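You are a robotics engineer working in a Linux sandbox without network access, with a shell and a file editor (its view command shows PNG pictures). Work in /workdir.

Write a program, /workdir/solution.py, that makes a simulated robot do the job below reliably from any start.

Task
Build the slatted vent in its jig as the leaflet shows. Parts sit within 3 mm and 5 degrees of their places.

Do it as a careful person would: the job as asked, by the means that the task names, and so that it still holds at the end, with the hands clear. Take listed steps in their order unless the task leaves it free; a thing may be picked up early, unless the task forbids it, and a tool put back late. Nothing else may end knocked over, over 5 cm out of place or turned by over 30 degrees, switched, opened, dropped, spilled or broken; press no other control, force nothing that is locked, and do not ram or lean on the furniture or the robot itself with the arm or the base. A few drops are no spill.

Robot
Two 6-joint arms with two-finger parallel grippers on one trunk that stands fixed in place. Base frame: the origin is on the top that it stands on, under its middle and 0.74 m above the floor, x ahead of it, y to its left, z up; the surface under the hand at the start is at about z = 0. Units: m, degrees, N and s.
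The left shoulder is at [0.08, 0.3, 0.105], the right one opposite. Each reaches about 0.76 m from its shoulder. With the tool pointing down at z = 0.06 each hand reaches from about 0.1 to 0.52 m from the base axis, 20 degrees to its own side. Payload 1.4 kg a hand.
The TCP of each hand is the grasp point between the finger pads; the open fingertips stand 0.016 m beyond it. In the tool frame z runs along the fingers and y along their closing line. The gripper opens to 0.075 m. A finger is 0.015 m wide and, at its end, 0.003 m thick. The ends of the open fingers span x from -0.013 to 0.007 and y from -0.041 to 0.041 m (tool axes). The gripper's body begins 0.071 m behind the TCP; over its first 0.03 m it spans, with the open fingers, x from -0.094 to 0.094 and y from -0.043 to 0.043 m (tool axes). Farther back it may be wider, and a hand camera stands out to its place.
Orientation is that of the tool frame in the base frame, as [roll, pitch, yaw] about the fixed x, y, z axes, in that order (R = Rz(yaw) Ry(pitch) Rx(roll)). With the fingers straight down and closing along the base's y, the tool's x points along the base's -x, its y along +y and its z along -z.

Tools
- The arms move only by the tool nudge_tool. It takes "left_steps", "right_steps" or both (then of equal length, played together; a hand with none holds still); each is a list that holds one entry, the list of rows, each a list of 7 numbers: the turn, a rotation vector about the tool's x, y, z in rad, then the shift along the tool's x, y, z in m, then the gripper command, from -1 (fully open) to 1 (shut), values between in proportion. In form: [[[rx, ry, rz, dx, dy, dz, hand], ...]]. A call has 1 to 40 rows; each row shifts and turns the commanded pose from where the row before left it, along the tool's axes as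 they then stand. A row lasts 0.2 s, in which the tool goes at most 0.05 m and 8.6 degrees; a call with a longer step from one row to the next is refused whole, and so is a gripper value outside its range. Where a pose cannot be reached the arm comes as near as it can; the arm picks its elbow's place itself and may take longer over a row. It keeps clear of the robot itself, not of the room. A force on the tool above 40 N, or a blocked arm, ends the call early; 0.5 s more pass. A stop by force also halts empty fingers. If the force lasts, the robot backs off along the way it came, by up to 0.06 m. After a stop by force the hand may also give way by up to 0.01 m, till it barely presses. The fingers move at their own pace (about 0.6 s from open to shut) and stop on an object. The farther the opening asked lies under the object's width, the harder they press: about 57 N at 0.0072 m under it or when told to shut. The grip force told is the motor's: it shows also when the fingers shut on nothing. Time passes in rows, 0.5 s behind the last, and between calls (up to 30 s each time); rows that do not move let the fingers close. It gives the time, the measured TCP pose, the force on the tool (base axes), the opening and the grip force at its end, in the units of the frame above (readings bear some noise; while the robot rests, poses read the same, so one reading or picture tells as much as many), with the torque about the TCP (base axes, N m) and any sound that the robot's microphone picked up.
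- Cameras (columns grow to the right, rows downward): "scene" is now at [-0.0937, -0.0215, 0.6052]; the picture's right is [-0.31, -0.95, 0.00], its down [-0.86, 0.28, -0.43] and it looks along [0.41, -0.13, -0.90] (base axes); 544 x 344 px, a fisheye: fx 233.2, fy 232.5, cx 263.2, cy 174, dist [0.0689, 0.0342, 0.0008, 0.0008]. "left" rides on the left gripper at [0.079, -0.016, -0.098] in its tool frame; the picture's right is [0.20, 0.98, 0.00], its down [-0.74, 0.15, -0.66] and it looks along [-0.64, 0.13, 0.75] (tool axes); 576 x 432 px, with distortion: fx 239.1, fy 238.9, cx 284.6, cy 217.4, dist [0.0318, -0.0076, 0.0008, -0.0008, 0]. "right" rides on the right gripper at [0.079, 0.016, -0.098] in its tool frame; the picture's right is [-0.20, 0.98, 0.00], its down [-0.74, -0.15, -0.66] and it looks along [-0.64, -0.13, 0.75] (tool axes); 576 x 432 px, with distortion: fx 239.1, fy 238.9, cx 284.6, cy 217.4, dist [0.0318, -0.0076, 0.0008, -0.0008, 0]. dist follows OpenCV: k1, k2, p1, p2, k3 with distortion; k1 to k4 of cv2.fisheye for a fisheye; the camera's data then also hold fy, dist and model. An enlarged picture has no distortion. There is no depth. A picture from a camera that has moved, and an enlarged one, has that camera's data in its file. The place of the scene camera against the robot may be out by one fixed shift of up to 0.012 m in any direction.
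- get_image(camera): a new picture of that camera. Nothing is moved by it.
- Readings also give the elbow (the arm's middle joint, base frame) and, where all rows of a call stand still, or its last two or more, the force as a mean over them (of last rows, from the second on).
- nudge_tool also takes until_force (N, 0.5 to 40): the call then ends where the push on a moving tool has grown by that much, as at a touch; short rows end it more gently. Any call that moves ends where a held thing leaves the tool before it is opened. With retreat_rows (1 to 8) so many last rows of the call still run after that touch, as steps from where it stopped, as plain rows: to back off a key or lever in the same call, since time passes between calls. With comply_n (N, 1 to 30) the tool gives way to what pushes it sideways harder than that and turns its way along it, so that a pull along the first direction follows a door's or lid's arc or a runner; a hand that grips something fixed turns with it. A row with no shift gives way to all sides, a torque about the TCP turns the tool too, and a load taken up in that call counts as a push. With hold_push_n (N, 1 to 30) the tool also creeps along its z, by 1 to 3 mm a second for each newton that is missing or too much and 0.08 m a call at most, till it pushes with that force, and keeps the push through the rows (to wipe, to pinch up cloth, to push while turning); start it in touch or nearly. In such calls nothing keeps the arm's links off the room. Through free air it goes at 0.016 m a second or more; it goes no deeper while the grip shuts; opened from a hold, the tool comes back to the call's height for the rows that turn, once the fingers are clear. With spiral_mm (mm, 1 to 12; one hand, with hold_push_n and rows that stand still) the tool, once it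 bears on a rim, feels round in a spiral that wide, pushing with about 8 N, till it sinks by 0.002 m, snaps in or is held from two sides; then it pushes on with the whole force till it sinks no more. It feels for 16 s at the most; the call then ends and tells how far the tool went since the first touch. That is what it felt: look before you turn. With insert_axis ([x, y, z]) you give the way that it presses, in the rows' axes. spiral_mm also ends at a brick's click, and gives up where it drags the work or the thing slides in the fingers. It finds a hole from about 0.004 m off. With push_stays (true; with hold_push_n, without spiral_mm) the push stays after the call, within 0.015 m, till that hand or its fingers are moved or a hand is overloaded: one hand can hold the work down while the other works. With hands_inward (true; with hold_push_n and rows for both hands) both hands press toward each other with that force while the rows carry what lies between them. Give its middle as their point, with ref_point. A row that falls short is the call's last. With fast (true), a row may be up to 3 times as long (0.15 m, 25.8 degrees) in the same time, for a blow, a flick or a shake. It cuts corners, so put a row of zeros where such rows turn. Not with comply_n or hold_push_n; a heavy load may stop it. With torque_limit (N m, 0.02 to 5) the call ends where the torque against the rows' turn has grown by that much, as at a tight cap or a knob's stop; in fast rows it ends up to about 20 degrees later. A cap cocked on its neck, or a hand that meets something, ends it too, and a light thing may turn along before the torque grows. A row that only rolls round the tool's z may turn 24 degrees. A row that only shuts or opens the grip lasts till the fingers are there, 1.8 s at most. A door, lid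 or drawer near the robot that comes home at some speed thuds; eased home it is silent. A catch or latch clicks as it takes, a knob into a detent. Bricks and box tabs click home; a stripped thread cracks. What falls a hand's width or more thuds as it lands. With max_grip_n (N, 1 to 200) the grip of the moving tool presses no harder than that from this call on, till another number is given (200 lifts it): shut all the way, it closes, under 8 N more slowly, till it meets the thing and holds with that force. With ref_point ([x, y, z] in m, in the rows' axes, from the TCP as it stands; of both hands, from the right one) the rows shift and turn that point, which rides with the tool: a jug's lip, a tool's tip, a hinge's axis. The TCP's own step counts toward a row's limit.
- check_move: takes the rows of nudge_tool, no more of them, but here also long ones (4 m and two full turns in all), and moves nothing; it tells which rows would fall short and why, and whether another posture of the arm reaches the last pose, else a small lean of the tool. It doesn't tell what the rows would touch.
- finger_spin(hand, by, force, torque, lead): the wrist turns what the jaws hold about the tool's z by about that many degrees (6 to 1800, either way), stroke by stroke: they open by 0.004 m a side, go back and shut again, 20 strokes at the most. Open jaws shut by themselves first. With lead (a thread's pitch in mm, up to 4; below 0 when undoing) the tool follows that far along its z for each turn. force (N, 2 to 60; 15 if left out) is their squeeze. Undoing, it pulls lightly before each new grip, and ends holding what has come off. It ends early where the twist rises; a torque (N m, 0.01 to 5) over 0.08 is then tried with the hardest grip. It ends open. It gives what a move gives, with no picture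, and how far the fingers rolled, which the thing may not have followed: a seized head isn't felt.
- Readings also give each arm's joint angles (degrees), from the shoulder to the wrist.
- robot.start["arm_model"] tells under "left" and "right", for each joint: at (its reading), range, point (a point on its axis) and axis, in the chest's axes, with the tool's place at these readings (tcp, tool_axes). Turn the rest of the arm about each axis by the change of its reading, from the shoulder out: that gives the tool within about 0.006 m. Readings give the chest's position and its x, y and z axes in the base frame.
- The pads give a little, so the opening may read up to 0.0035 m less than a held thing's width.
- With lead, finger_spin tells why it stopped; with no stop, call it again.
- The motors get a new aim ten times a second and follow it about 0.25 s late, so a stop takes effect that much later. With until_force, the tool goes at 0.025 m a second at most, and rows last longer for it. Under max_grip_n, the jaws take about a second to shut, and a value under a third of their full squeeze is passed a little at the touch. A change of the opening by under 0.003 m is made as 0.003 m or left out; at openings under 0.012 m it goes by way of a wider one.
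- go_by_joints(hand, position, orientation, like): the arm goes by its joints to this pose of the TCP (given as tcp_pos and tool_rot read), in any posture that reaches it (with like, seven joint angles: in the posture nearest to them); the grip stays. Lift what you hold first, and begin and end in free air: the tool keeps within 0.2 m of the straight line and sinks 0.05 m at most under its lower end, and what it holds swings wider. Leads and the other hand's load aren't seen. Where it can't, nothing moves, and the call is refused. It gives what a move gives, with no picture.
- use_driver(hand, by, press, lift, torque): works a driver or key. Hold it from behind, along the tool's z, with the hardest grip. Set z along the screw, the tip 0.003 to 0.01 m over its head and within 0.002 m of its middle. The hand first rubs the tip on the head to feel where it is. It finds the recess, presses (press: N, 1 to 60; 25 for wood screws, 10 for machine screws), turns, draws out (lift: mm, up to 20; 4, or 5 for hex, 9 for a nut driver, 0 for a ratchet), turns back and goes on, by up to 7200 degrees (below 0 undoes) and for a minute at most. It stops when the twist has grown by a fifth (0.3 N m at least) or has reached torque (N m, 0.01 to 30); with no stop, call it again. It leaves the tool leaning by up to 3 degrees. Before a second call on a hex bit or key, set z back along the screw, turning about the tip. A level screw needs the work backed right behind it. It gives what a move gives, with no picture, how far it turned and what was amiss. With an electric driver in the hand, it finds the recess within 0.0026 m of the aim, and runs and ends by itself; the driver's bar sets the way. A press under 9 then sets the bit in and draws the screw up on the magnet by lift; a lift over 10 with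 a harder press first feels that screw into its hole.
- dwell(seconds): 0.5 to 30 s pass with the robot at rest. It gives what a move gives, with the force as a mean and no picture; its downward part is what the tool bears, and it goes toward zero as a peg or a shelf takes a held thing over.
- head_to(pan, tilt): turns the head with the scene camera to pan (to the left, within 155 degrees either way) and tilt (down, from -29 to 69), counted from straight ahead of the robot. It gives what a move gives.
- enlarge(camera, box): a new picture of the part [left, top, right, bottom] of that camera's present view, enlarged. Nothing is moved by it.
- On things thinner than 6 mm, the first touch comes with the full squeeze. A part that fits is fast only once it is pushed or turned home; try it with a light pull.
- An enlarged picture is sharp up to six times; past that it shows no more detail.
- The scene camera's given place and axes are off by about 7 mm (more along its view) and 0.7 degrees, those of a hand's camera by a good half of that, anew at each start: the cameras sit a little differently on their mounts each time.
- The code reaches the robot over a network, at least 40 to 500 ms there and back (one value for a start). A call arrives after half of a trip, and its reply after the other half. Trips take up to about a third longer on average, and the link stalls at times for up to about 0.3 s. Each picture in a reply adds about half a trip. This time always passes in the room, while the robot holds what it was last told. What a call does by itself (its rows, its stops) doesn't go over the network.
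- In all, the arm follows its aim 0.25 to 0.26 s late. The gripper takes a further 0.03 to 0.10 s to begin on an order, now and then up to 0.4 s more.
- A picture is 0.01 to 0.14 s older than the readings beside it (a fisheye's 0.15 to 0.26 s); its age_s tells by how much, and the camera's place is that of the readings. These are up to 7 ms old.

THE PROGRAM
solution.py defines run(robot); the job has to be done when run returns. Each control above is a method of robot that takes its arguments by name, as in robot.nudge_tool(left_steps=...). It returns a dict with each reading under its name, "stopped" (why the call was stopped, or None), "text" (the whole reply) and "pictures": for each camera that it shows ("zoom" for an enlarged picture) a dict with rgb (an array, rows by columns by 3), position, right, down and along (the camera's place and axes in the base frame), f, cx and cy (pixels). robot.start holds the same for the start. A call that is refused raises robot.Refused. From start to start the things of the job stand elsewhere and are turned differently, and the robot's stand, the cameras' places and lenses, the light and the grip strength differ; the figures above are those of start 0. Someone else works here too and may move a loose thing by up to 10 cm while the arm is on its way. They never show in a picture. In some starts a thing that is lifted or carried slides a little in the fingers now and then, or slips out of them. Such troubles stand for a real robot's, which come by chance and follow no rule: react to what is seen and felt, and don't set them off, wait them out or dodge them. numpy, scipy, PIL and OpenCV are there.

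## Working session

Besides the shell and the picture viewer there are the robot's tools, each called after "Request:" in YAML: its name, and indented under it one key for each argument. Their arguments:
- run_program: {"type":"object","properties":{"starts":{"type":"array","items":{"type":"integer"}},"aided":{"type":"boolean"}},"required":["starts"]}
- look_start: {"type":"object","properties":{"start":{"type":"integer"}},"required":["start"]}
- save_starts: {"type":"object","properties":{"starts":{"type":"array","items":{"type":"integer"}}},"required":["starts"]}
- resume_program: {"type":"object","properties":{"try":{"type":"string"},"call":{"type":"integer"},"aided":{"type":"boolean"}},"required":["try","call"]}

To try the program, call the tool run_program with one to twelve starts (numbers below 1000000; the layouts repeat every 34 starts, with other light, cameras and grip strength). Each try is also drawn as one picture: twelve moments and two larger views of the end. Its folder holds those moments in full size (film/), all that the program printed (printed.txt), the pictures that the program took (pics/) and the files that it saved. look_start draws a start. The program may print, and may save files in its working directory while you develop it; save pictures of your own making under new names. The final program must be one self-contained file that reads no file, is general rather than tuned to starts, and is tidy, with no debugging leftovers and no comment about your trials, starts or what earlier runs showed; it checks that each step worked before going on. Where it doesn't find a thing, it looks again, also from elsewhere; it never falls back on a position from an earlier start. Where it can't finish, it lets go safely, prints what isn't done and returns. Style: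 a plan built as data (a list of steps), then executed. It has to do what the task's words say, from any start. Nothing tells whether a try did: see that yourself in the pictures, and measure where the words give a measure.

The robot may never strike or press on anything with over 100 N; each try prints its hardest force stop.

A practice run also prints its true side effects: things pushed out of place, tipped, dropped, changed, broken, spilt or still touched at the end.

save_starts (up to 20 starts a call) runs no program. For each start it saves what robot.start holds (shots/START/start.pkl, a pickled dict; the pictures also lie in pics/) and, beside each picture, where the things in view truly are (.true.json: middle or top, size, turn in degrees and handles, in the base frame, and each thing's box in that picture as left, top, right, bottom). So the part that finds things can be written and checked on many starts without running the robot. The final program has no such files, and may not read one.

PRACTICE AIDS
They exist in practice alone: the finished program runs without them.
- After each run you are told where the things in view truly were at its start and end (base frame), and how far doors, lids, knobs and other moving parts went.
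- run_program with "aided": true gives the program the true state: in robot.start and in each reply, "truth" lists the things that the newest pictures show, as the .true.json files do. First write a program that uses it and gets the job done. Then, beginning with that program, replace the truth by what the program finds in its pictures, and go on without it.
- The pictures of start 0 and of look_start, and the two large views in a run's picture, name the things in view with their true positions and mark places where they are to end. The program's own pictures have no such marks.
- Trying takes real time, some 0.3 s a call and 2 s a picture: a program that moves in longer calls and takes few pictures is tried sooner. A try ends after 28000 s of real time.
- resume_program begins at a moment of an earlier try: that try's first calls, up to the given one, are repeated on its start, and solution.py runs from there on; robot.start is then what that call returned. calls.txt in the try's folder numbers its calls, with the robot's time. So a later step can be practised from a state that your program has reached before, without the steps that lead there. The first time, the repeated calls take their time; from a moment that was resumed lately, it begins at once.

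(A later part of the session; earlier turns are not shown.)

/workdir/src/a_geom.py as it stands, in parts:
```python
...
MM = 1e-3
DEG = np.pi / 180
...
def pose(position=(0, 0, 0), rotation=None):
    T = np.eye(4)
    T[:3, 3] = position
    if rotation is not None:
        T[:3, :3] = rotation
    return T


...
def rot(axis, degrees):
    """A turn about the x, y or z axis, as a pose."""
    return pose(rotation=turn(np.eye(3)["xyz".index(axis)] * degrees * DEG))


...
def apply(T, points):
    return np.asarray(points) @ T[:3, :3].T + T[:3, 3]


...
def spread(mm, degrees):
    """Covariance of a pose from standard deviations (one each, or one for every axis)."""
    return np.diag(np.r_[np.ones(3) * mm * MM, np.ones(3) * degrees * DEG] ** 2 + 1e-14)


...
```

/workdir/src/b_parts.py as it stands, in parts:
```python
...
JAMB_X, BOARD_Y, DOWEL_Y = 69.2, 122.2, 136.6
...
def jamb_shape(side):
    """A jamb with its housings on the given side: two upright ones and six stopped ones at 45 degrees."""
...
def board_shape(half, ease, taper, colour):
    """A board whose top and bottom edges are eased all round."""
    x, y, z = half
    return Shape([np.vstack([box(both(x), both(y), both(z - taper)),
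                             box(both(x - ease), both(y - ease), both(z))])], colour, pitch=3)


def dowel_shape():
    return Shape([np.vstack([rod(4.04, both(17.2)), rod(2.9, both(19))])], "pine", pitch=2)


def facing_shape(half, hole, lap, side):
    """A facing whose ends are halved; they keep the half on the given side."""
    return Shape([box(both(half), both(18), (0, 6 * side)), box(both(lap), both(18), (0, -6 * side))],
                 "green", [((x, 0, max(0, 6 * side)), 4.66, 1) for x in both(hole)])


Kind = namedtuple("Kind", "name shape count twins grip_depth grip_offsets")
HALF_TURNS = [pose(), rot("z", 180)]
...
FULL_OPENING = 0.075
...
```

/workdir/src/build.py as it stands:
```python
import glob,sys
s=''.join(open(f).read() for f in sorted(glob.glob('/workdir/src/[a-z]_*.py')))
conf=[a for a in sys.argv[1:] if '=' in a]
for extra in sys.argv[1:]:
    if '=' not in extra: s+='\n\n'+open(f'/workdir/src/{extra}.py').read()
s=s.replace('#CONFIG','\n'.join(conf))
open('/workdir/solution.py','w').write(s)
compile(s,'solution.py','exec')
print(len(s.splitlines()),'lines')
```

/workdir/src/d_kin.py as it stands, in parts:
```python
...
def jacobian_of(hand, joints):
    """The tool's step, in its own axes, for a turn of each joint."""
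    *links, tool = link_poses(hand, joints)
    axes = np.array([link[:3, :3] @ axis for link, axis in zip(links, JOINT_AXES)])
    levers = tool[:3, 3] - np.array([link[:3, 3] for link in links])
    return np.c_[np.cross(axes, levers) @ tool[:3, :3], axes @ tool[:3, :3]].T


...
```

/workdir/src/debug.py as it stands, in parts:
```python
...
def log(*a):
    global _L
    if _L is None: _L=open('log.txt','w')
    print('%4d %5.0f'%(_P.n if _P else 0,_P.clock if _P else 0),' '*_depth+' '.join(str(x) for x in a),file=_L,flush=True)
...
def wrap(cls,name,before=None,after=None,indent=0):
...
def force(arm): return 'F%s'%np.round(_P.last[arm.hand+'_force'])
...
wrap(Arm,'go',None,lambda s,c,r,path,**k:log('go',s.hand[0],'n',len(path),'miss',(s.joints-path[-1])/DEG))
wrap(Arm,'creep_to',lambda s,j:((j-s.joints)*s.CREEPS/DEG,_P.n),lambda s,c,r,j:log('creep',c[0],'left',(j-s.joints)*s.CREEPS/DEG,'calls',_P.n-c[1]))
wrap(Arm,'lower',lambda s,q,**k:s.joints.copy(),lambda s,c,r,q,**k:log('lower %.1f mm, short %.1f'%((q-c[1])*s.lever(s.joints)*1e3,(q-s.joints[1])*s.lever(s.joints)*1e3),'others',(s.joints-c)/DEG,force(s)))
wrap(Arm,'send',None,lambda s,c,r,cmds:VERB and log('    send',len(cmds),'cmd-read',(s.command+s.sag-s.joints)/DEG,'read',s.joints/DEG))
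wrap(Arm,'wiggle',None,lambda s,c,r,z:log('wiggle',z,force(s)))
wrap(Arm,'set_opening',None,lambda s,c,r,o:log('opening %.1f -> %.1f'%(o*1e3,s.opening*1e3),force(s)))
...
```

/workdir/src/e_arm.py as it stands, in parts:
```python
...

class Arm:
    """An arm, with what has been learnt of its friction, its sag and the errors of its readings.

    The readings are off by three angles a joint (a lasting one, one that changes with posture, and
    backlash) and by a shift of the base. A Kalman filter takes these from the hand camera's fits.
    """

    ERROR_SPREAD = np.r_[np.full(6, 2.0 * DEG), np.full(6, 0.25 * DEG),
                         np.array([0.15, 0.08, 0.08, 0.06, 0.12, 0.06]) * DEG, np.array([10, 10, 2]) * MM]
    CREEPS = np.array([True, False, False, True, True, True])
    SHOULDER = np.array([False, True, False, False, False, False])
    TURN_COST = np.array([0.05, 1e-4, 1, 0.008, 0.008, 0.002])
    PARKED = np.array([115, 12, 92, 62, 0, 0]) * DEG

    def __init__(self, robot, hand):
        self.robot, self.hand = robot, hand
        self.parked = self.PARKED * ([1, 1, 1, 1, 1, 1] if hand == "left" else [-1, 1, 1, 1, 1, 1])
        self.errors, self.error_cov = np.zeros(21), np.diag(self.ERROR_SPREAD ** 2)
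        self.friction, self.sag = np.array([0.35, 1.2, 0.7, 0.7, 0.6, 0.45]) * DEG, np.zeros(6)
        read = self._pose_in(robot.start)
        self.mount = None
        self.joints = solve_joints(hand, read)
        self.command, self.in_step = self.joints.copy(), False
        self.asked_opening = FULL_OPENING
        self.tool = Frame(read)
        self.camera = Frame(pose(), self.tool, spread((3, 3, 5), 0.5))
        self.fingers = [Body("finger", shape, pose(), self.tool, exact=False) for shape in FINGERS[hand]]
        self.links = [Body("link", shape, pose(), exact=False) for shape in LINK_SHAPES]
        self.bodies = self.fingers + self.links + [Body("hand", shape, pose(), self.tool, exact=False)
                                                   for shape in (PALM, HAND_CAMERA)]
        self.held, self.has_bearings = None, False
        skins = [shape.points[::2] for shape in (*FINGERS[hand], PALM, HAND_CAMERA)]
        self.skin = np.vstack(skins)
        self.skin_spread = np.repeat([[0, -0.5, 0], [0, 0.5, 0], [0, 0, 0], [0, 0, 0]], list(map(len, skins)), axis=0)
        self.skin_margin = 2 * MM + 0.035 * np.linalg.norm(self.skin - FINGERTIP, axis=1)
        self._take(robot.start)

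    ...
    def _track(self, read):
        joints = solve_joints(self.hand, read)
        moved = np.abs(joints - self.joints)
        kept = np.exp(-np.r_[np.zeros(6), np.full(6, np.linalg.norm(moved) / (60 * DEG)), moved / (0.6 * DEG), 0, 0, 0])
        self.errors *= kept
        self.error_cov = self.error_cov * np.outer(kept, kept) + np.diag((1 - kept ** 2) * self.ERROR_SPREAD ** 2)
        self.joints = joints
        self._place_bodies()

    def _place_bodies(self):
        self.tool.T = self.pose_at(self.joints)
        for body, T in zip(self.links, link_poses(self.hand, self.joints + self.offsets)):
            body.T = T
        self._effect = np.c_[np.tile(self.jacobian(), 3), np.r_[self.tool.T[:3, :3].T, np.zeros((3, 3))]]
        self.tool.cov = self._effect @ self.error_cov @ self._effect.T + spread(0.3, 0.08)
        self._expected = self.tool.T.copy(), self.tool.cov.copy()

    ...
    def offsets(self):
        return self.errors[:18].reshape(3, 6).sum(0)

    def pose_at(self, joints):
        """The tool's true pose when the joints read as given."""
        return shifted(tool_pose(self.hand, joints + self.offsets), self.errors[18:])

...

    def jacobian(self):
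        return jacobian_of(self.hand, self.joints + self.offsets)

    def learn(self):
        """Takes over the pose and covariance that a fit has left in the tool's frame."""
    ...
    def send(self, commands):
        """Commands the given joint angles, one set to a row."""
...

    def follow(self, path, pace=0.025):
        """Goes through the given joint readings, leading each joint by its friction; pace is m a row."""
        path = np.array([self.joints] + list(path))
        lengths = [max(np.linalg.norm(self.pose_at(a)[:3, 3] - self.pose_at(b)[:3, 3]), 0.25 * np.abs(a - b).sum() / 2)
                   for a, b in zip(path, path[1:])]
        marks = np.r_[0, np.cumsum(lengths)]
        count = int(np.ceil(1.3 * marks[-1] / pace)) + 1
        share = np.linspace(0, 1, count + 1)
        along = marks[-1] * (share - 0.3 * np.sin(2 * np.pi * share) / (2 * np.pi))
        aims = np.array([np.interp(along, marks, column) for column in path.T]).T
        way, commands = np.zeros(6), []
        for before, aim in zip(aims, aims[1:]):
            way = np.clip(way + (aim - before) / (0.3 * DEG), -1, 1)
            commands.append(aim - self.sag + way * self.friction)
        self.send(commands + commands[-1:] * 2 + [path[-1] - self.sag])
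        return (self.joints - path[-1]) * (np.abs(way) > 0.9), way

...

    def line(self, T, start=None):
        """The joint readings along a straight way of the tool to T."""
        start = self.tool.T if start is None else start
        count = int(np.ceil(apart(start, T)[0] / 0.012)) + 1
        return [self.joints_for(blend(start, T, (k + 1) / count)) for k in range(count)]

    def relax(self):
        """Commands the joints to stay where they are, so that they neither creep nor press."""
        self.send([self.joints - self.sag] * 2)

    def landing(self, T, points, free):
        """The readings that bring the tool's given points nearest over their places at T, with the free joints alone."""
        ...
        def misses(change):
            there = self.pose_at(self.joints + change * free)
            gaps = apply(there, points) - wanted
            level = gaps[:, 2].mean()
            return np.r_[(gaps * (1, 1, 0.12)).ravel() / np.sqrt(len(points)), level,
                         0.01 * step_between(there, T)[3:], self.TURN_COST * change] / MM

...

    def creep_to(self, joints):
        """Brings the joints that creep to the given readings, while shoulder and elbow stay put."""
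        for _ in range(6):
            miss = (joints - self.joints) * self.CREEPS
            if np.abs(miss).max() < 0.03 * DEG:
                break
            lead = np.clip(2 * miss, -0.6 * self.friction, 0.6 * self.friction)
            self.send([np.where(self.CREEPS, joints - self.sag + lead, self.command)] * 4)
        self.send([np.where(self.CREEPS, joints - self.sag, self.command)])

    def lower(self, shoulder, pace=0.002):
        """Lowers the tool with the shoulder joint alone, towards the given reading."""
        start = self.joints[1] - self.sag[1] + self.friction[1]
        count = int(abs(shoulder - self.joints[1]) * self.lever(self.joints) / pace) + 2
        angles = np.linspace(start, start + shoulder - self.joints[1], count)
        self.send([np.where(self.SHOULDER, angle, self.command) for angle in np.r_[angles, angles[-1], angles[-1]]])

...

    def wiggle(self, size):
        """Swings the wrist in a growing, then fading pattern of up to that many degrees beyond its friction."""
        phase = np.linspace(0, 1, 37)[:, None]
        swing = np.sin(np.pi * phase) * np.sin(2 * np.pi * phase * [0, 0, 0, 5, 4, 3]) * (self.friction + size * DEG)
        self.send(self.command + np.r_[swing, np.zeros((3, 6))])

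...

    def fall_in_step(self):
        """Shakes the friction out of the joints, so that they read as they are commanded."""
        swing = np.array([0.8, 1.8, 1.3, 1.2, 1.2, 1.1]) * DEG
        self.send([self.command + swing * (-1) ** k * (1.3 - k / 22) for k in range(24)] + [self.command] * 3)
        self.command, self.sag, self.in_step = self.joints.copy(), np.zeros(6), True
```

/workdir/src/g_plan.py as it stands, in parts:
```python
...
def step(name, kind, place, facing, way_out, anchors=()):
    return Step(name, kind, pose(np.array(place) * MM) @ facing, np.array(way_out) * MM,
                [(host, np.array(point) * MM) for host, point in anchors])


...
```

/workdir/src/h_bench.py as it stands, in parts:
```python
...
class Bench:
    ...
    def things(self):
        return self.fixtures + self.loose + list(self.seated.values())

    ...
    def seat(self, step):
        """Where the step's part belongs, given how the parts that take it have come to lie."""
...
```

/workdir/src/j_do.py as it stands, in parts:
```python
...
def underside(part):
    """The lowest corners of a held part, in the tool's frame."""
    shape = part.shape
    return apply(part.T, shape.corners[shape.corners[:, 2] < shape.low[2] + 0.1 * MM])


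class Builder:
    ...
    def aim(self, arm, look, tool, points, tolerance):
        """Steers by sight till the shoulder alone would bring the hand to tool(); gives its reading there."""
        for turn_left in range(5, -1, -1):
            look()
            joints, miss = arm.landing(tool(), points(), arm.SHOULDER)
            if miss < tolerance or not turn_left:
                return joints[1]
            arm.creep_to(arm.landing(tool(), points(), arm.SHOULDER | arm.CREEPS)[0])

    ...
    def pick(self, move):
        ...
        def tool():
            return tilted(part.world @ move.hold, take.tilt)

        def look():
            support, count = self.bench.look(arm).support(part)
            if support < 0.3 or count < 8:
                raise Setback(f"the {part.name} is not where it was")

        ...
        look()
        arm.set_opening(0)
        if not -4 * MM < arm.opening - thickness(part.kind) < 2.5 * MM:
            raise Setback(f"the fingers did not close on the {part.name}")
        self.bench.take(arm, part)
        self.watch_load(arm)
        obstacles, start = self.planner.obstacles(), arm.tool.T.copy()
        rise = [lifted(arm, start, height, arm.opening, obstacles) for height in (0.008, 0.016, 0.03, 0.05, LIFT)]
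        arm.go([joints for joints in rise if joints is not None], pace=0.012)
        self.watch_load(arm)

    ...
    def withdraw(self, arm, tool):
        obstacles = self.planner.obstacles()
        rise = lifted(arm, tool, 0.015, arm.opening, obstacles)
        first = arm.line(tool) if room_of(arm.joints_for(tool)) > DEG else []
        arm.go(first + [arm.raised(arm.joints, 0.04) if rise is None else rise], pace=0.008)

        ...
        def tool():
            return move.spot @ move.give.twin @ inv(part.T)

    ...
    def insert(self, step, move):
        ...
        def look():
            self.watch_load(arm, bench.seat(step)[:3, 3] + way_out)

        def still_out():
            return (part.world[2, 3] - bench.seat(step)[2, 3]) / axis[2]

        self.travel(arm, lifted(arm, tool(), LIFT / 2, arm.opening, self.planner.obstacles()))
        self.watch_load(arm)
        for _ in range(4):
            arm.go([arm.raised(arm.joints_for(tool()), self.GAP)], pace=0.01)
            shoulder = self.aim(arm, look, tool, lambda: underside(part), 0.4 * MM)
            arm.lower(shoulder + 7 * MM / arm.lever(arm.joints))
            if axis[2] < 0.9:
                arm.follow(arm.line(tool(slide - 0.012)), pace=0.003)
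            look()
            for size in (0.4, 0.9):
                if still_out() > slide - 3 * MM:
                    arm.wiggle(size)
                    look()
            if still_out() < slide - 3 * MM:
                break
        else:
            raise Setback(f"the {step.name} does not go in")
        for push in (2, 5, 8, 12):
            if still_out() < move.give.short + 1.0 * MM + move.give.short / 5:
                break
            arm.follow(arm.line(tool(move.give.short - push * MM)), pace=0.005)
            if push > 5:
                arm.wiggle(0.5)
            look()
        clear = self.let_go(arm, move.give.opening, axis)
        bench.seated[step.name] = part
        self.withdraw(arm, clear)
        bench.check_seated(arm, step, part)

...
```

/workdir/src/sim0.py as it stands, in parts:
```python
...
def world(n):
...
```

```bash
cd /workdir && python3 - <<'EOF'
s=open('src/e_arm.py').read()
a=s.index('class Arm:'); b=s.index('    def __init__(self, robot, hand):')
s=s[:a]+'''class Arm:
    """An arm, with what has been learnt of its sag and of the errors of its readings.

    The readings are off by two angles a joint (a lasting one and one that changes with posture) and by
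    a shift of the base. A Kalman filter takes these from the hand camera's fits.
    """

    ERROR_SPREAD = np.r_[np.full(6, 2.0 * DEG), np.full(6, 0.3 * DEG), np.array([10, 10, 2]) * MM]
    BACKLASH = np.array([0.12, 0.08, 0.08, 0.08, 0.1, 0.06]) * DEG
    FRICTION = np.array([0.35, 1.2, 0.7, 0.6, 0.6, 0.6]) * DEG
    PARKED = np.array([115, 12, 92, 62, 0, 0]) * DEG
    ALL = np.ones(6, bool)
    FINE = np.array([True, False, False, True, True, True])
    SHOULDER = np.array([False, True, False, False, False, False])

'''+s[b:]
s=s.replace("np.zeros(21), np.diag","np.zeros(15), np.diag")
s=s.replace("        self.friction, self.sag = np.array([0.35, 1.2, 0.7, 0.7, 0.6, 0.45]) * DEG, np.zeros(6)\n","        self.sag = np.zeros(6)\n")
s=s.replace('''        moved = np.abs(joints - self.joints)
        kept = np.exp(-np.r_[np.zeros(6), np.full(6, np.linalg.norm(moved) / (60 * DEG)), moved / (0.6 * DEG), 0, 0, 0])
''','''        kept = np.ones(15)
        kept[6:12] = np.exp(-np.linalg.norm(joints - self.joints) / (90 * DEG))
''')
s=s.replace('''        self._effect = np.c_[np.tile(self.jacobian(), 3), np.r_[self.tool.T[:3, :3].T, np.zeros((3, 3))]]
        self.tool.cov = self._effect @ self.error_cov @ self._effect.T + spread(0.3, 0.08)
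''','''        turns = jacobian_of(self.hand, self.joints + self.offsets)
        self._effect = np.c_[turns, turns, np.r_[self.tool.T[:3, :3].T, np.zeros((3, 3))]]
        self.tool.cov = (self._effect @ self.error_cov @ self._effect.T + (turns * self.BACKLASH ** 2) @ turns.T
                         + spread(0.3, 0.05))
''')
s=s.replace("self.errors[:18].reshape(3, 6).sum(0)","self.errors[:6] + self.errors[6:12]").replace("self.errors[18:]","self.errors[12:]")
s=s.replace('''    def jacobian(self):
        return jacobian_of(self.hand, self.joints + self.offsets)

''','')
a=s.index('    def follow(self'); b=s.index('    def line(self')
s=s[:a]+'''    def _ramp(self, path, pace):
        """Commands that lead through the given readings, ahead by each joint's friction; pace is m a row."""
        path = np.array([self.joints] + list(path))
        lengths = [max(np.linalg.norm(self.pose_at(a)[:3, 3] - self.pose_at(b)[:3, 3]), 0.2 * np.abs(a - b).max())
                   for a, b in zip(path, path[1:])]
        marks = np.r_[0, np.cumsum(lengths)]
        share = np.linspace(0, 1, int(1.2 * marks[-1] / pace) + 2)
        along = marks[-1] * (share - 0.25 * np.sin(2 * np.pi * share) / (2 * np.pi))
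        aims = np.array([np.interp(along, marks, column) for column in path.T]).T
        way, commands = np.zeros(6), []
        for before, aim in zip(aims, aims[1:]):
            way = np.clip(way + (aim - before) / (0.3 * DEG), -1, 1)
            commands.append(aim - self.sag + way * self.FRICTION)
        return commands

    def follow(self, path, pace):
        """Keeps close to a path, as is needed among or against other things."""
        commands = self._ramp(path, pace)
        self.send(commands + commands[-1:] * 2 + [path[-1] - self.sag])

    def go(self, path, pace=0.025):
        """Goes along a path through free air, and settles on its end."""
        self.settle(path[-1], self.ALL, self._ramp(path[:-1] + [path[-1] - DEG], pace))

    def settle(self, joints, free, lead_in=None):
        """Brings the free joints onto the given readings, always from below, for so they stop most evenly."""
        commands = [np.where(free, joints - self.sag + way * self.FRICTION + back * DEG, self.command)
                    for way, back in ((-1, -1), (-1, -1), (1, -0.5), (1, 0), (1, 0), (0, 0))]
        self.send(lead_in + commands[1:] if lead_in else commands)
        trust = np.where(self.FINE, 0.3, 0.6) if lead_in else 0.7 * free
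        self.sag += trust * np.clip(self.joints - joints, -DEG, DEG)

'''+s[b:]
a=s.index('    def creep_to(self'); b=s.index('    def lower(self')
s=s[:a]+s[b:]
s=s.replace("self.TURN_COST * change","1e-3 * change").replace("self.friction[1]","self.FRICTION[1]").replace("pace=0.002","pace=0.003")
s=s.replace("so that they neither creep nor press","so that the hand no longer presses")
a=s.index('    def wiggle(self'); b=s.index('    def fall_in_step(self')
s=s[:a]+'''    def wiggle(self, joints, size):
        """Swings the wrist about the given readings, by up to that many degrees beyond its friction."""
        phase = np.linspace(0, 1, 25)[:, None]
        swing = np.sqrt(np.sin(np.pi * phase).clip(0)) * np.sin(2 * np.pi * phase * [0, 0, 0, 4, 5, 3])
        middle = np.where(self.FINE, joints - self.sag, self.command)
        self.send(middle + swing * (self.FRICTION + size * DEG))

    def set_opening(self, opening):
        self.asked_opening = min(opening, FULL_OPENING)
        self.send([self.command] * 3)

'''+s[b:]
open('src/e_arm.py','w').write(s)

s=open('src/j_do.py').read()
s=s.replace("arm.creep_to(arm.landing(tool(), points(), arm.SHOULDER | arm.CREEPS)[0])","arm.settle(arm.landing(tool(), points(), arm.SHOULDER | arm.FINE)[0], arm.FINE)")
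s=s.replace("arm.go([joints for joints in rise if joints is not None], pace=0.012)","arm.follow([joints for joints in rise if joints is not None], pace=0.012)")
s=s.replace("arm.go(first + [arm.raised","arm.follow(first + [arm.raised")
s=s.replace('''            return (part.world[2, 3] - bench.seat(step)[2, 3]) / axis[2]
''','''            corners = underside(part)
            return (apply(arm.tool.T, corners) - apply(tool(0), corners))[:, 2].max() / axis[2]

        def lined_up():
            return arm.landing(tool(still_out()), underside(part), arm.SHOULDER | arm.FINE)[0]
''')
s=s.replace('''            shoulder = self.aim(arm, look, tool, lambda: underside(part), 0.4 * MM)
''','''            arm.settle(arm.landing(tool(), underside(part), arm.SHOULDER | arm.FINE)[0], arm.FINE)
            shoulder = self.aim(arm, look, tool, lambda: underside(part), step.kind.play * MM / 2)
''')
s=s.replace('''            for size in (0.4, 0.9):
                if still_out() > slide - 3 * MM:
                    arm.wiggle(size)
                    look()
            if still_out() < slide - 3 * MM:
''','''            for size in (0.7, 1.3):
                if still_out() > slide - 2.5 * MM:
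                    arm.wiggle(lined_up(), size)
                    look()
            if still_out() < slide - 2.5 * MM:
''')
s=s.replace("arm.wiggle(0.5)","arm.wiggle(lined_up(), 0.7)")
s=s.replace("move.give.short + 1.0 * MM + move.give.short / 5","1.2 * move.give.short + 1.3 * MM")
open('src/j_do.py','w').write(s)

s=open('src/b_parts.py').read()
a=s.index('Kind = namedtuple'); b=s.index('KIT = [')
s=s[:a]+'''# Twins are the turns that leave a part unchanged; play is how far off it may meet its seat and still go in.
Kind = namedtuple("Kind", "name shape count twins play grip_depth grip_offsets")
HALF_TURNS = [pose(), rot("z", 180)]
BOX_TURNS = HALF_TURNS + [rot("x", 180), rot("y", 180)]
ROD_TURNS = [rot("z", a) @ rot("x", b) for b in (0, 180) for a in range(0, 360, 15)]
LONG_GRIPS, SHORT_GRIPS = (0, 20, -20, 40, -40, 65, -65), (0, 15, -15, 35, -35)
NEAR_JAMB = Kind("near jamb", jamb_shape(1), 1, [pose()], 0.9, 24, LONG_GRIPS)
FAR_JAMB = NEAR_JAMB._replace(name="far jamb", shape=jamb_shape(-1))
BOARD = Kind("end board", board_shape((65.55, 6, 23), 1.0, 1.6, "pine"), 2, BOX_TURNS, 1.4, 20, SHORT_GRIPS)
SLAT = Kind("slat", board_shape((65.35, 3, 24), 1.1, 2.2, "cedar"), 6, BOX_TURNS, 1.9, 12, (0, 15, -15))
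DOWEL = Kind("dowel", dowel_shape(), 4, ROD_TURNS, 1.2, 11, (0,))
LONG_FACING = Kind("long facing", facing_shape(154.5, DOWEL_Y, 118, -1), 2, HALF_TURNS, 1.6, 8.5, LONG_GRIPS)
SHORT_FACING = Kind("short facing", facing_shape(87.2, JAMB_X, 50.7, 1), 2, HALF_TURNS, 1.0, 8.5, SHORT_GRIPS)
'''+s[b:]
open('src/b_parts.py','w').write(s)

s=open('src/debug.py').read()
a=s.index("wrap(Arm,'creep_to'"); b=s.index("wrap(Arm,'lower'")
s=s[:a]+"wrap(Arm,'settle',lambda s,j,*a:(j-s.joints)*s.FINE/DEG,lambda s,c,r,j,f,*a:a or log('settle',c,'left',(j-s.joints)*s.FINE/DEG))\nwrap(Arm,'follow',None,lambda s,c,r,path,**k:log('follow miss',(s.joints-path[-1])/DEG,force(s)))\n"+s[b:]
s=s.replace("lambda s,c,r,z:log('wiggle'","lambda s,c,r,j,z:log('wiggle'")
open('src/debug.py','w').write(s)
EOF
cat > lg <<'EOF'
#!/bin/bash
# lg RUN [from-pattern] [lines]: compact log
f=$(ls -d /workdir/runs/$1*)/log.txt
if [ -n "$2" ]; then awk -v p="$2" '$0~p{c=1} c' $f; else cat $f; fi | sed 's/  */ /g; s/\[ /[/g; s/| /|/g; s/^ //' | head -${3:-60} | cut -c1-${4:-200}
EOF
chmod +x lg; python3 src/build.py debug
```

```text
1785 lines
```

Request:
run_program:
  starts: [3]
  aided: true

```text
start 3: the program ran to its end; ended at 1449 s after 893 calls; force stops 0; side effects: none; picture: runs/015_start3/film.png
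truly, at the start (base frame, m): near jamb middle [0.388, 0.215, 0.023], turned -4.0 degrees; end board middle [0.427, 0.108, 0.023], turned -9.0 degrees; long facing middle [0.315, 0.335, 0.006], turned 3.0 degrees; short facing middle [0.429, -0.288, 0.006], turned -1.0 degrees; far jamb middle [0.408, 0.261, 0.023], turned 0.0 degrees; end board middle [0.499, 0.1, 0.023], turned -23.0 degrees; long facing middle [0.226, 0.43, 0.006], turned -180.0 degrees; short facing middle [0.499, -0.32, 0.006], turned 9.0 degrees; cedar slat middle [0.288, -0.217, 0.028], turned -90.0 degrees; cedar slat middle [0.288, -0.255, 0.028], turned -90.0 degrees; cedar slat middle [0.288, -0.293, 0.028], turned -90.0 degrees; cedar slat middle [0.288, -0.331, 0.028], turned -90.0 degrees; cedar slat middle [0.288, -0.369, 0.028], turned -90.0 degrees; cedar slat middle [0.288, -0.407, 0.028], turned -90.0 degrees; dowel middle [0.465, -0.073, 0.022], turned -90.0 degrees; dowel middle [0.465, -0.111, 0.022], turned -90.0 degrees
truly, at the end (base frame, m): near jamb middle [0.243, 0.0, 0.035], turned -90.0 degrees; end board middle [0.312, 0.122, 0.035], turned -90.0 degrees; long facing middle [0.381, 0.0, 0.064], turned -90.0 degrees; short facing middle [0.311, -0.137, 0.064], turned -90.0 degrees; far jamb middle [0.381, 0.0, 0.035], turned -90.0 degrees; end board middle [0.312, -0.122, 0.035], turned -90.0 degrees; long facing middle [0.243, 0.0, 0.064], turned 90.0 degrees; short facing middle [0.311, 0.137, 0.064], turned 90.0 degrees; cedar slat middle [0.311, 0.085, 0.038], turned -90.0 degrees; cedar slat middle [0.311, 0.051, 0.038], turned -90.0 degrees; cedar slat middle [0.311, 0.017, 0.038], turned -90.0 degrees; cedar slat middle [0.311, -0.017, 0.038], turned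 -90.0 degrees; cedar slat middle [0.311, -0.051, 0.038], turned -90.0 degrees; cedar slat middle [0.312, -0.085, 0.038], turned -90.0 degrees; dowel middle [0.242, -0.137, 0.055], turned -177.0 degrees; dowel middle [0.381, -0.136, 0.055], turned -80.0 degrees
```

View /workdir/runs/015_start3/film.png

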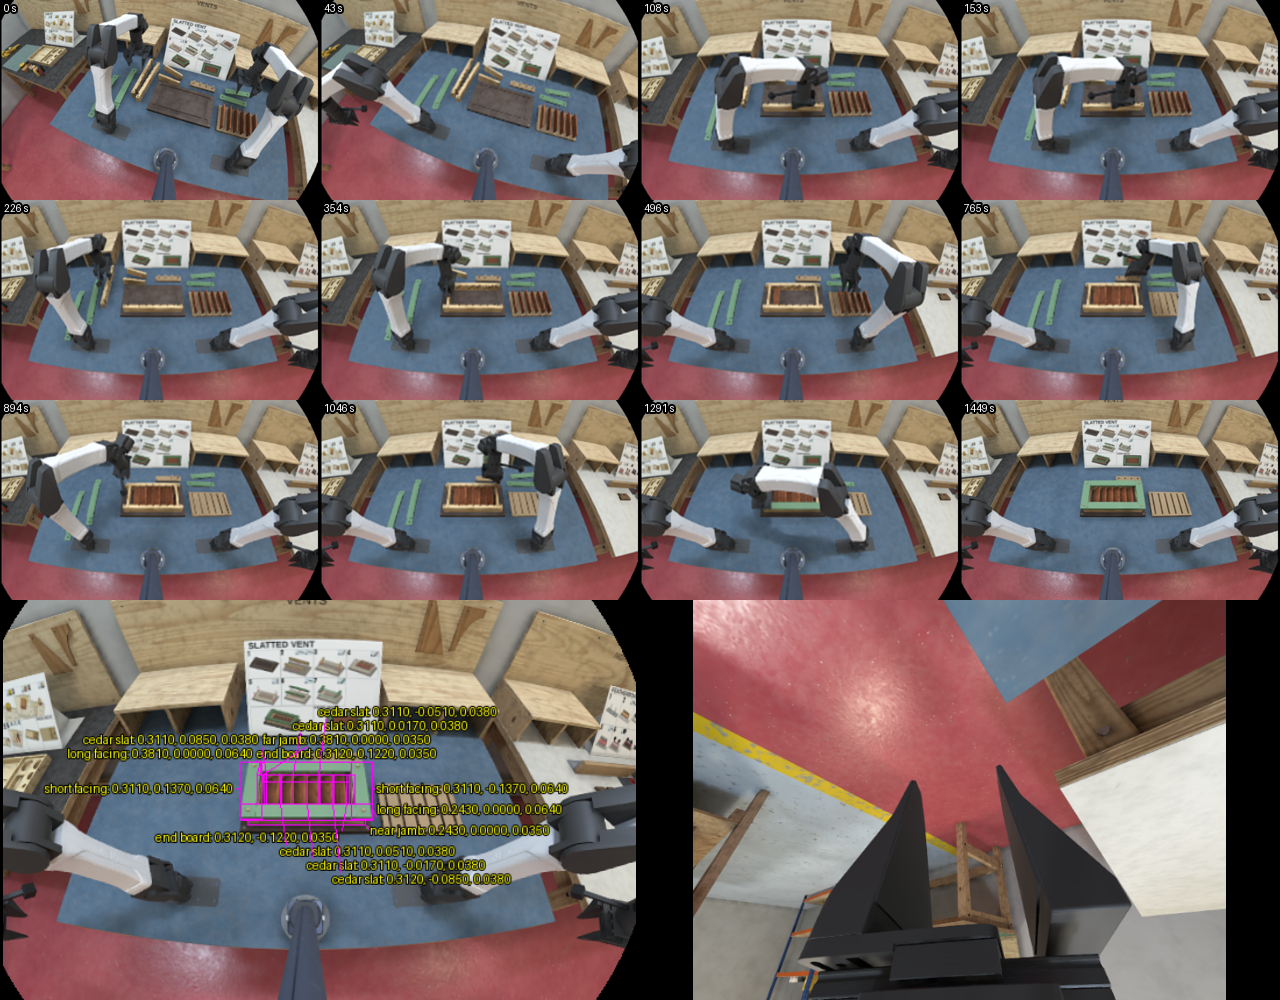

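```bash
cd /workdir && cat > sm <<'EOF'
#!/usr/bin/env python3
# per-step summary of runs
import sys,glob,re
for a in sys.argv[1:]:
  for d in sorted(glob.glob(f'/workdir/runs/{a}*')):
    print(d.split('/')[-1]); cur=None
    def out():
        if cur: print(' %4s %-17s %3ds look%3d set%2d low%2d wig%2d %s %s'%(cur['n'],cur['name'],cur['t1']-cur['t0'],cur['look'],cur['settle'],cur['lower'],cur['wiggle'],cur['seat'],' | '.join(cur['x'])[:230]))
    for l in open(d+'/log.txt'):
        w=l.split()
        if len(w)<3 or not w[0].isdigit(): continue
        if w[2]=='====':
            out(); cur=dict(n=w[0],name=l.split('STEP ')[1].split(' real')[0],t0=int(w[1]),t1=int(w[1]),look=0,settle=0,lower=0,wiggle=0,seat='',x=[]); continue
        if w[2]=='END': out(); cur=None; print(l.strip())
        if not cur: continue
        cur['t1']=int(w[1])
        if w[2] in cur: cur[w[2]]+=1
        if w[2]=='SEATED': cur['seat']=re.sub(r' +',' ',l[l.index('['):].strip())
        if w[2] in ('SETBACK','STOPPED','SOUND','SET_DOWN','PRESS','RAKE','HAND_OVER','SURVEY'): cur['x'].append(' '.join(w[2:])[:70])
    out()
EOF
chmod +x sm; ./sm 015
```

```text
015_start3
   23 near jamb         166s look 37 set18 low 4 wig 4 [ 0.1 0.4 0.4| 0.14 -0.29 0.06] 
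  130 far jamb           69s look 18 set 8 low 2 wig 0 [ -0.2 0.3 -0.0|-0.01 -0.53 0.08] 
  178 left end board     76s look 15 set 2 low 2 wig 2 [ -0.7 0.5 2.0| 0.70 -0.35 -0.03] 
  221 right end board    71s look 14 set 2 low 2 wig 0 [ -0.4 0.2 0.5|-0.67 -0.07 -0.00] 
  258 slat 1             62s look 15 set 5 low 2 wig 0 [ -0.8 0.0 0.1| 0.01 0.79 0.05] 
  300 slat 2             49s look 11 set 1 low 2 wig 0 [ -0.1 -0.0 0.1|-0.69 -0.02 -0.02] 
  330 slat 3             52s look 12 set 1 low 2 wig 0 [ -0.2 0.3 0.3| 0.18 -0.21 -0.03] 
  363 slat 4             52s look 12 set 2 low 2 wig 0 [ -0.1 0.2 0.1| 0.17 -0.15 0.11] 
  395 slat 5             52s look 12 set 2 low 2 wig 0 [ -0.1 0.1 -0.5| 0.25 -0.22 -0.04] 
  427 slat 6             51s look 12 set 2 low 2 wig 0 [ 0.4 -0.3 -0.2| 0.31 -0.29 -0.04] 
  460 near left dowel    73s look 16 set 6 low 2 wig 0 [ -0.2 -0.1 4.2| 0.05 0.03 0.00] 
  505 far left dowel     75s look 14 set 3 low 2 wig 0 [ -0.8 0.3 5.2|-0.03 -0.06 -0.00] 
  545 near right dowel   82s look 16 set 6 low 2 wig 0 [ -0.5 -0.4 4.5|-0.02 -0.03 0.00] 
  591 far right dowel    77s look 20 set10 low 2 wig 0 [ -0.1 0.4 4.3| 0.11 -0.02 0.00] 
  643 near long facing   78s look 17 set 7 low 2 wig 0 [ -0.2 0.0 -0.0| 0.10 -0.13 0.01] 
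  691 far long facing    65s look 16 set 6 low 2 wig 0 [ 0.2 0.2 -0.3|-0.02 0.11 0.12] 
  735 left short facing 172s look 37 set20 low 4 wig 4 [ -0.4 0.4 -1.0|-0.08 0.06 0.18] 
  845 right short facing  81s look 18 set 9 low 2 wig 0 [ -0.4 -0.6 -0.5| 0.11 0.04 -0.03] 
893  1449 END real 951s
```

```bash
cd /workdir && ls pics | head -60; ls runs/00[1-4]*/pics | head -50
```

```text
all.png
leaf.png
m.png
m2.png
m3.png
parts.png
runs/001_start0/pics:
000_left.json
000_left.png
000_right.json
000_right.png
000_scene.json
000_scene.png
002_scene.json
002_scene.png
003_zoom.json
003_zoom.png

runs/003_start0/pics:
000_left.json
000_left.png
000_right.json
000_right.png
000_scene.json
000_scene.png
002_zoom.json
002_zoom.png
003_zoom.json
003_zoom.png
004_zoom.json
004_zoom.png
005_zoom.json
005_zoom.png
006_zoom.json
006_zoom.png
008_scene.json
008_scene.png
009_zoom.json
009_zoom.png
010_zoom.json
010_zoom.png
011_zoom.json
011_zoom.png
012_zoom.json
012_zoom.png

runs/004_start0/pics:
000_left.json
000_left.png
000_right.json
000_right.png
000_scene.json
000_scene.png
038_left.json
038_left.png
039_zoom.json
```

View /workdir/pics/leaf.png

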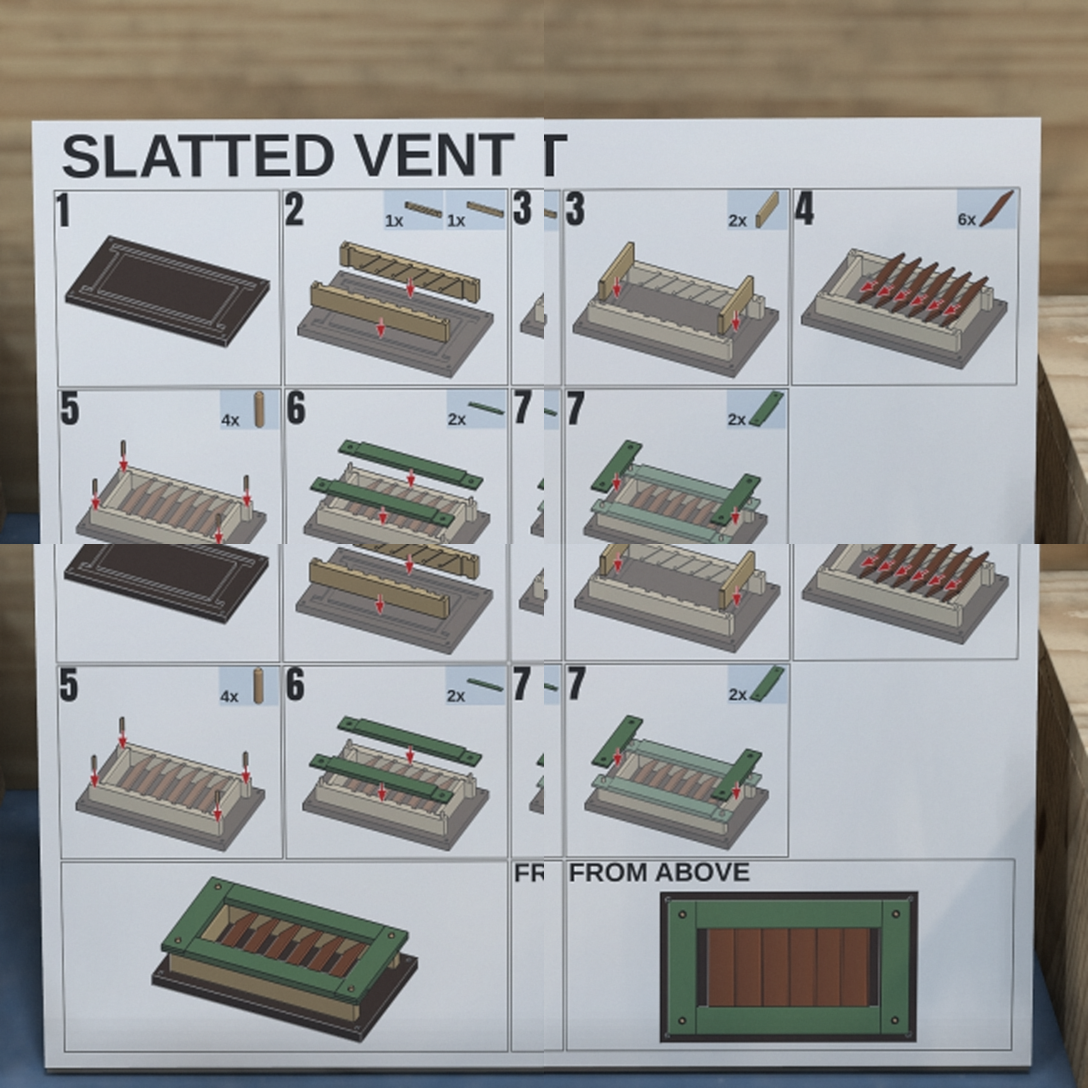

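```bash
cd /workdir && ./lg 015 "STEP near right dowel" 62 190 | sed 's/ sup [0-9./]*//' | grep -v "^[0-9]* [0-9]* go" | tail -36
```

```text
570 953 settle [-0.28 0. 0. 0.1 -0.01 -0.26] left [0.09 0. -0. 0.05 0.12 0.12]
572 953 look r inn [-0.1 0.6 0.1|0.02 0.04 0.06] held 0.45/68 [-0.6 0.1 -3.8|0.37 0.45 -0.01] seat [0.5 1.1 34.1|1.56 -1.62 -0.04] est-true [1.1 -271.9 30.1] y-180.0 t0
573 957 settle [-0.01 0. 0. 0.06 0.13 -0.05] left [0.05 0. -0. 0.04 -0.05 -0.07]
575 957 look r inn [-0.2 1.2 0.1|0.05 -0.08 -0.08] held 0.43/68 [-0.6 0.1 -3.8|0.43 0.37 -0.01] seat [0.6 1.5 34.2|1.51 -1.89 -0.05] est-true [1.2 -271.6 30.2] y-180.0 t0
576 960 settle [-0.19 0. 0. 0.13 -0.08 -0.23] left [0.16 0. 0. -0.37 0.02 0.16]
578 960 look r inn [0.1 0.2 0.2|-0.01 0.02 0.12] held 0.41/68 [-0.6 0.1 -3.7|0.47 0.29 -0.02] seat [-0.3 -0.8 34.7|1.38 -1.52 -0.13] est-true [0.3 -273.8 30.7] y-180.0 t0
579 965 lower 15.5 mm, short -0.7 others [-0.13 4.13 0.13 -0.39 -0.03 -0.19] F[-2. -2. -1.]
581 965 look r inn [-1.2 1.1 -0.3|-0.10 -0.22 0.06] held 0.40/41 [-0.8 0.1 -3.6|0.38 0.54 -0.01] seat [-0.0 -0.2 18.3|-1.09 1.50 -0.14] est-true [-0.6 -0.3 0.3] y-180.0 t2
582 969 follow miss [-0.17 -0.48 -0.2 0.1 -0.06 -0.24] F[0. -1. -0.]
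584 969 look r inn [1.2 0.7 0.1|0.07 0.13 0.07] held 0.52/17 [-0.9 0.0 -3.6|0.36 0.63 -0.01] seat [-0.3 0.0 4.5|0.22 -0.22 0.01] est-true [0.1 -0.1 0.5] y-180.0 t1
584 969 LET_GO
586 973 opening 18.1 -> 17.7 F[2. -1. -0.]
587 976 follow miss [0.01 -0.53 -0.14 0.17 0.07 0.01] F[1. 1. 0.]
589 976 look r inn [0.1 0.8 -0.1|-0.10 -0.01 0.03] part 0.32/68 est-true [1.7 -273.2 -2.2] y-180.0 t0
591 976 look r inn [-0.0 0.1 -0.0|-0.00 0.01 -0.01] part 0.37/72 est-true [0.3 -273. 0.5] y-180.0 t0
591 976 SEATED near right dowel out 0.004488181264439648 [-0.5 -0.4 4.5|-0.02 -0.03 0.00]
591 976 ==== STEP far right dowel real 581s
591 976 PICK dowel right at [475. -142. 22.] cost 0.4 lean 0 off 0 tilt 0 open 28 short 4 
593 984 look r inn [-1.7 1.2 2.7|-0.56 -0.93 -0.06] part 0.45/47 [-12.0 8.7 -70.9|5.05 4.04 -0.15] est-true [84.1 -286.8 -33. ] y-30.0 t0
595 987 look r inn [-1.1 1.0 -0.1|0.02 -0.05 0.04] part 0.39/45 [-4.6 3.9 -24.1|2.97 1.19 -0.20] est-true [83.9 -286.9 -33. ] y-30.0 t0
596 990 settle [-0.37 0. 0. -0.06 -0.21 -0.22] left [-0.02 0. 0. 0.29 -0. -0.08]
597 990 look r inn [-1.1 1.3 0.2|0.11 -0.01 -0.05] part 0.38/46 [-5.5 6.7 -23.7|3.55 1.53 -0.04] est-true [84. -286.8 -33. ] y-30.0 t0
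598 993 settle [-0.28 0. 0. 0.53 -0.15 -0.31] left [0. 0. 0. 0.13 0.19 0.24]
599 993 look r inn [-0.4 1.3 -0.1|-0.06 -0.04 0.10] part 0.40/45 [-4.8 5.6 -23.7|2.85 1.71 -0.24] est-true [84. -286.9 -33. ] y-30.0 t0
600 996 settle [-0.06 0. 0. 0.25 0.31 0.12] left [-0.11 0. 0. 0.22 -0.24 -0.27]
601 996 look r inn [-1.5 2.1 0.4|-0.13 0.04 -0.07] part 0.40/45 [-5.0 4.1 -23.3|2.87 1.06 0.00] est-true [84. -286.9 -33. ] y-30.0 t0
602 999 settle [-0.44 0. 0. 0.06 -0.31 -0.48] left [-0.02 0. 0. -0.13 -0.02 0.02]
603 999 look r inn [-0.2 1.1 0.3|-0.06 -0.04 0.21] part 0.42/47 [-3.2 3.9 -22.9|2.62 1.31 0.13] est-true [84.1 -286.9 -33. ] y-30.0 t0
604 1003 lower 23.1 mm, short 5.1 others [-0.22 2.51 -0.21 -0.07 -0.06 -0.21] F[0. -0. 2.]
605 1003 look r inn [-1.3 1.0 -1.1|0.18 0.01 -0.06] part 0.32/48 [-1.1 0.9 -7.1|0.73 0.80 0.12] est-true [84.2 -286.5 -32.9] y-30.0 t0
606 1006 opening 0.0 -> 6.5 F[-4. -1. 2.]
607 1006 look r inn [-1.0 1.2 -0.1|0.08 0.07 -0.08] held 0.51/23 [-0.1 0.3 -7.1|0.05 0.66 -0.00] seat [84.6 -11.9 -29.3|0.91 -0.98 -0.21] est-true [84.7 -285.6 -33.3] y-30.0 t0
608 1010 follow miss [-0.14 -0.34 0.6 0.13 0.02 -0.22] F[2. 1. 1.]
609 1010 look r inn [-1.1 1.4 0.8|-0.21 0.03 0.00] held 0.53/40 [-0.7 0.4 -7.0|0.19 1.15 -0.01] seat [82.6 -13.3 45.0|1.88 -4.08 -0.14] est-true [82.6 -287. 41. ] y-30.0 t0
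609 1010 INSERT
611 1014 look r inn [-0.5 1.1 -0.7|0.23 -0.04 0.19] held 0.42/39 [-0.7 0.3 -6.9|0.27 1.26 -0.01] seat [-3.5 -2.0 63.6|1.18 -1.81 -0.25] est-true [-3.3 -275.1 59.6] y-30.0 t0
```

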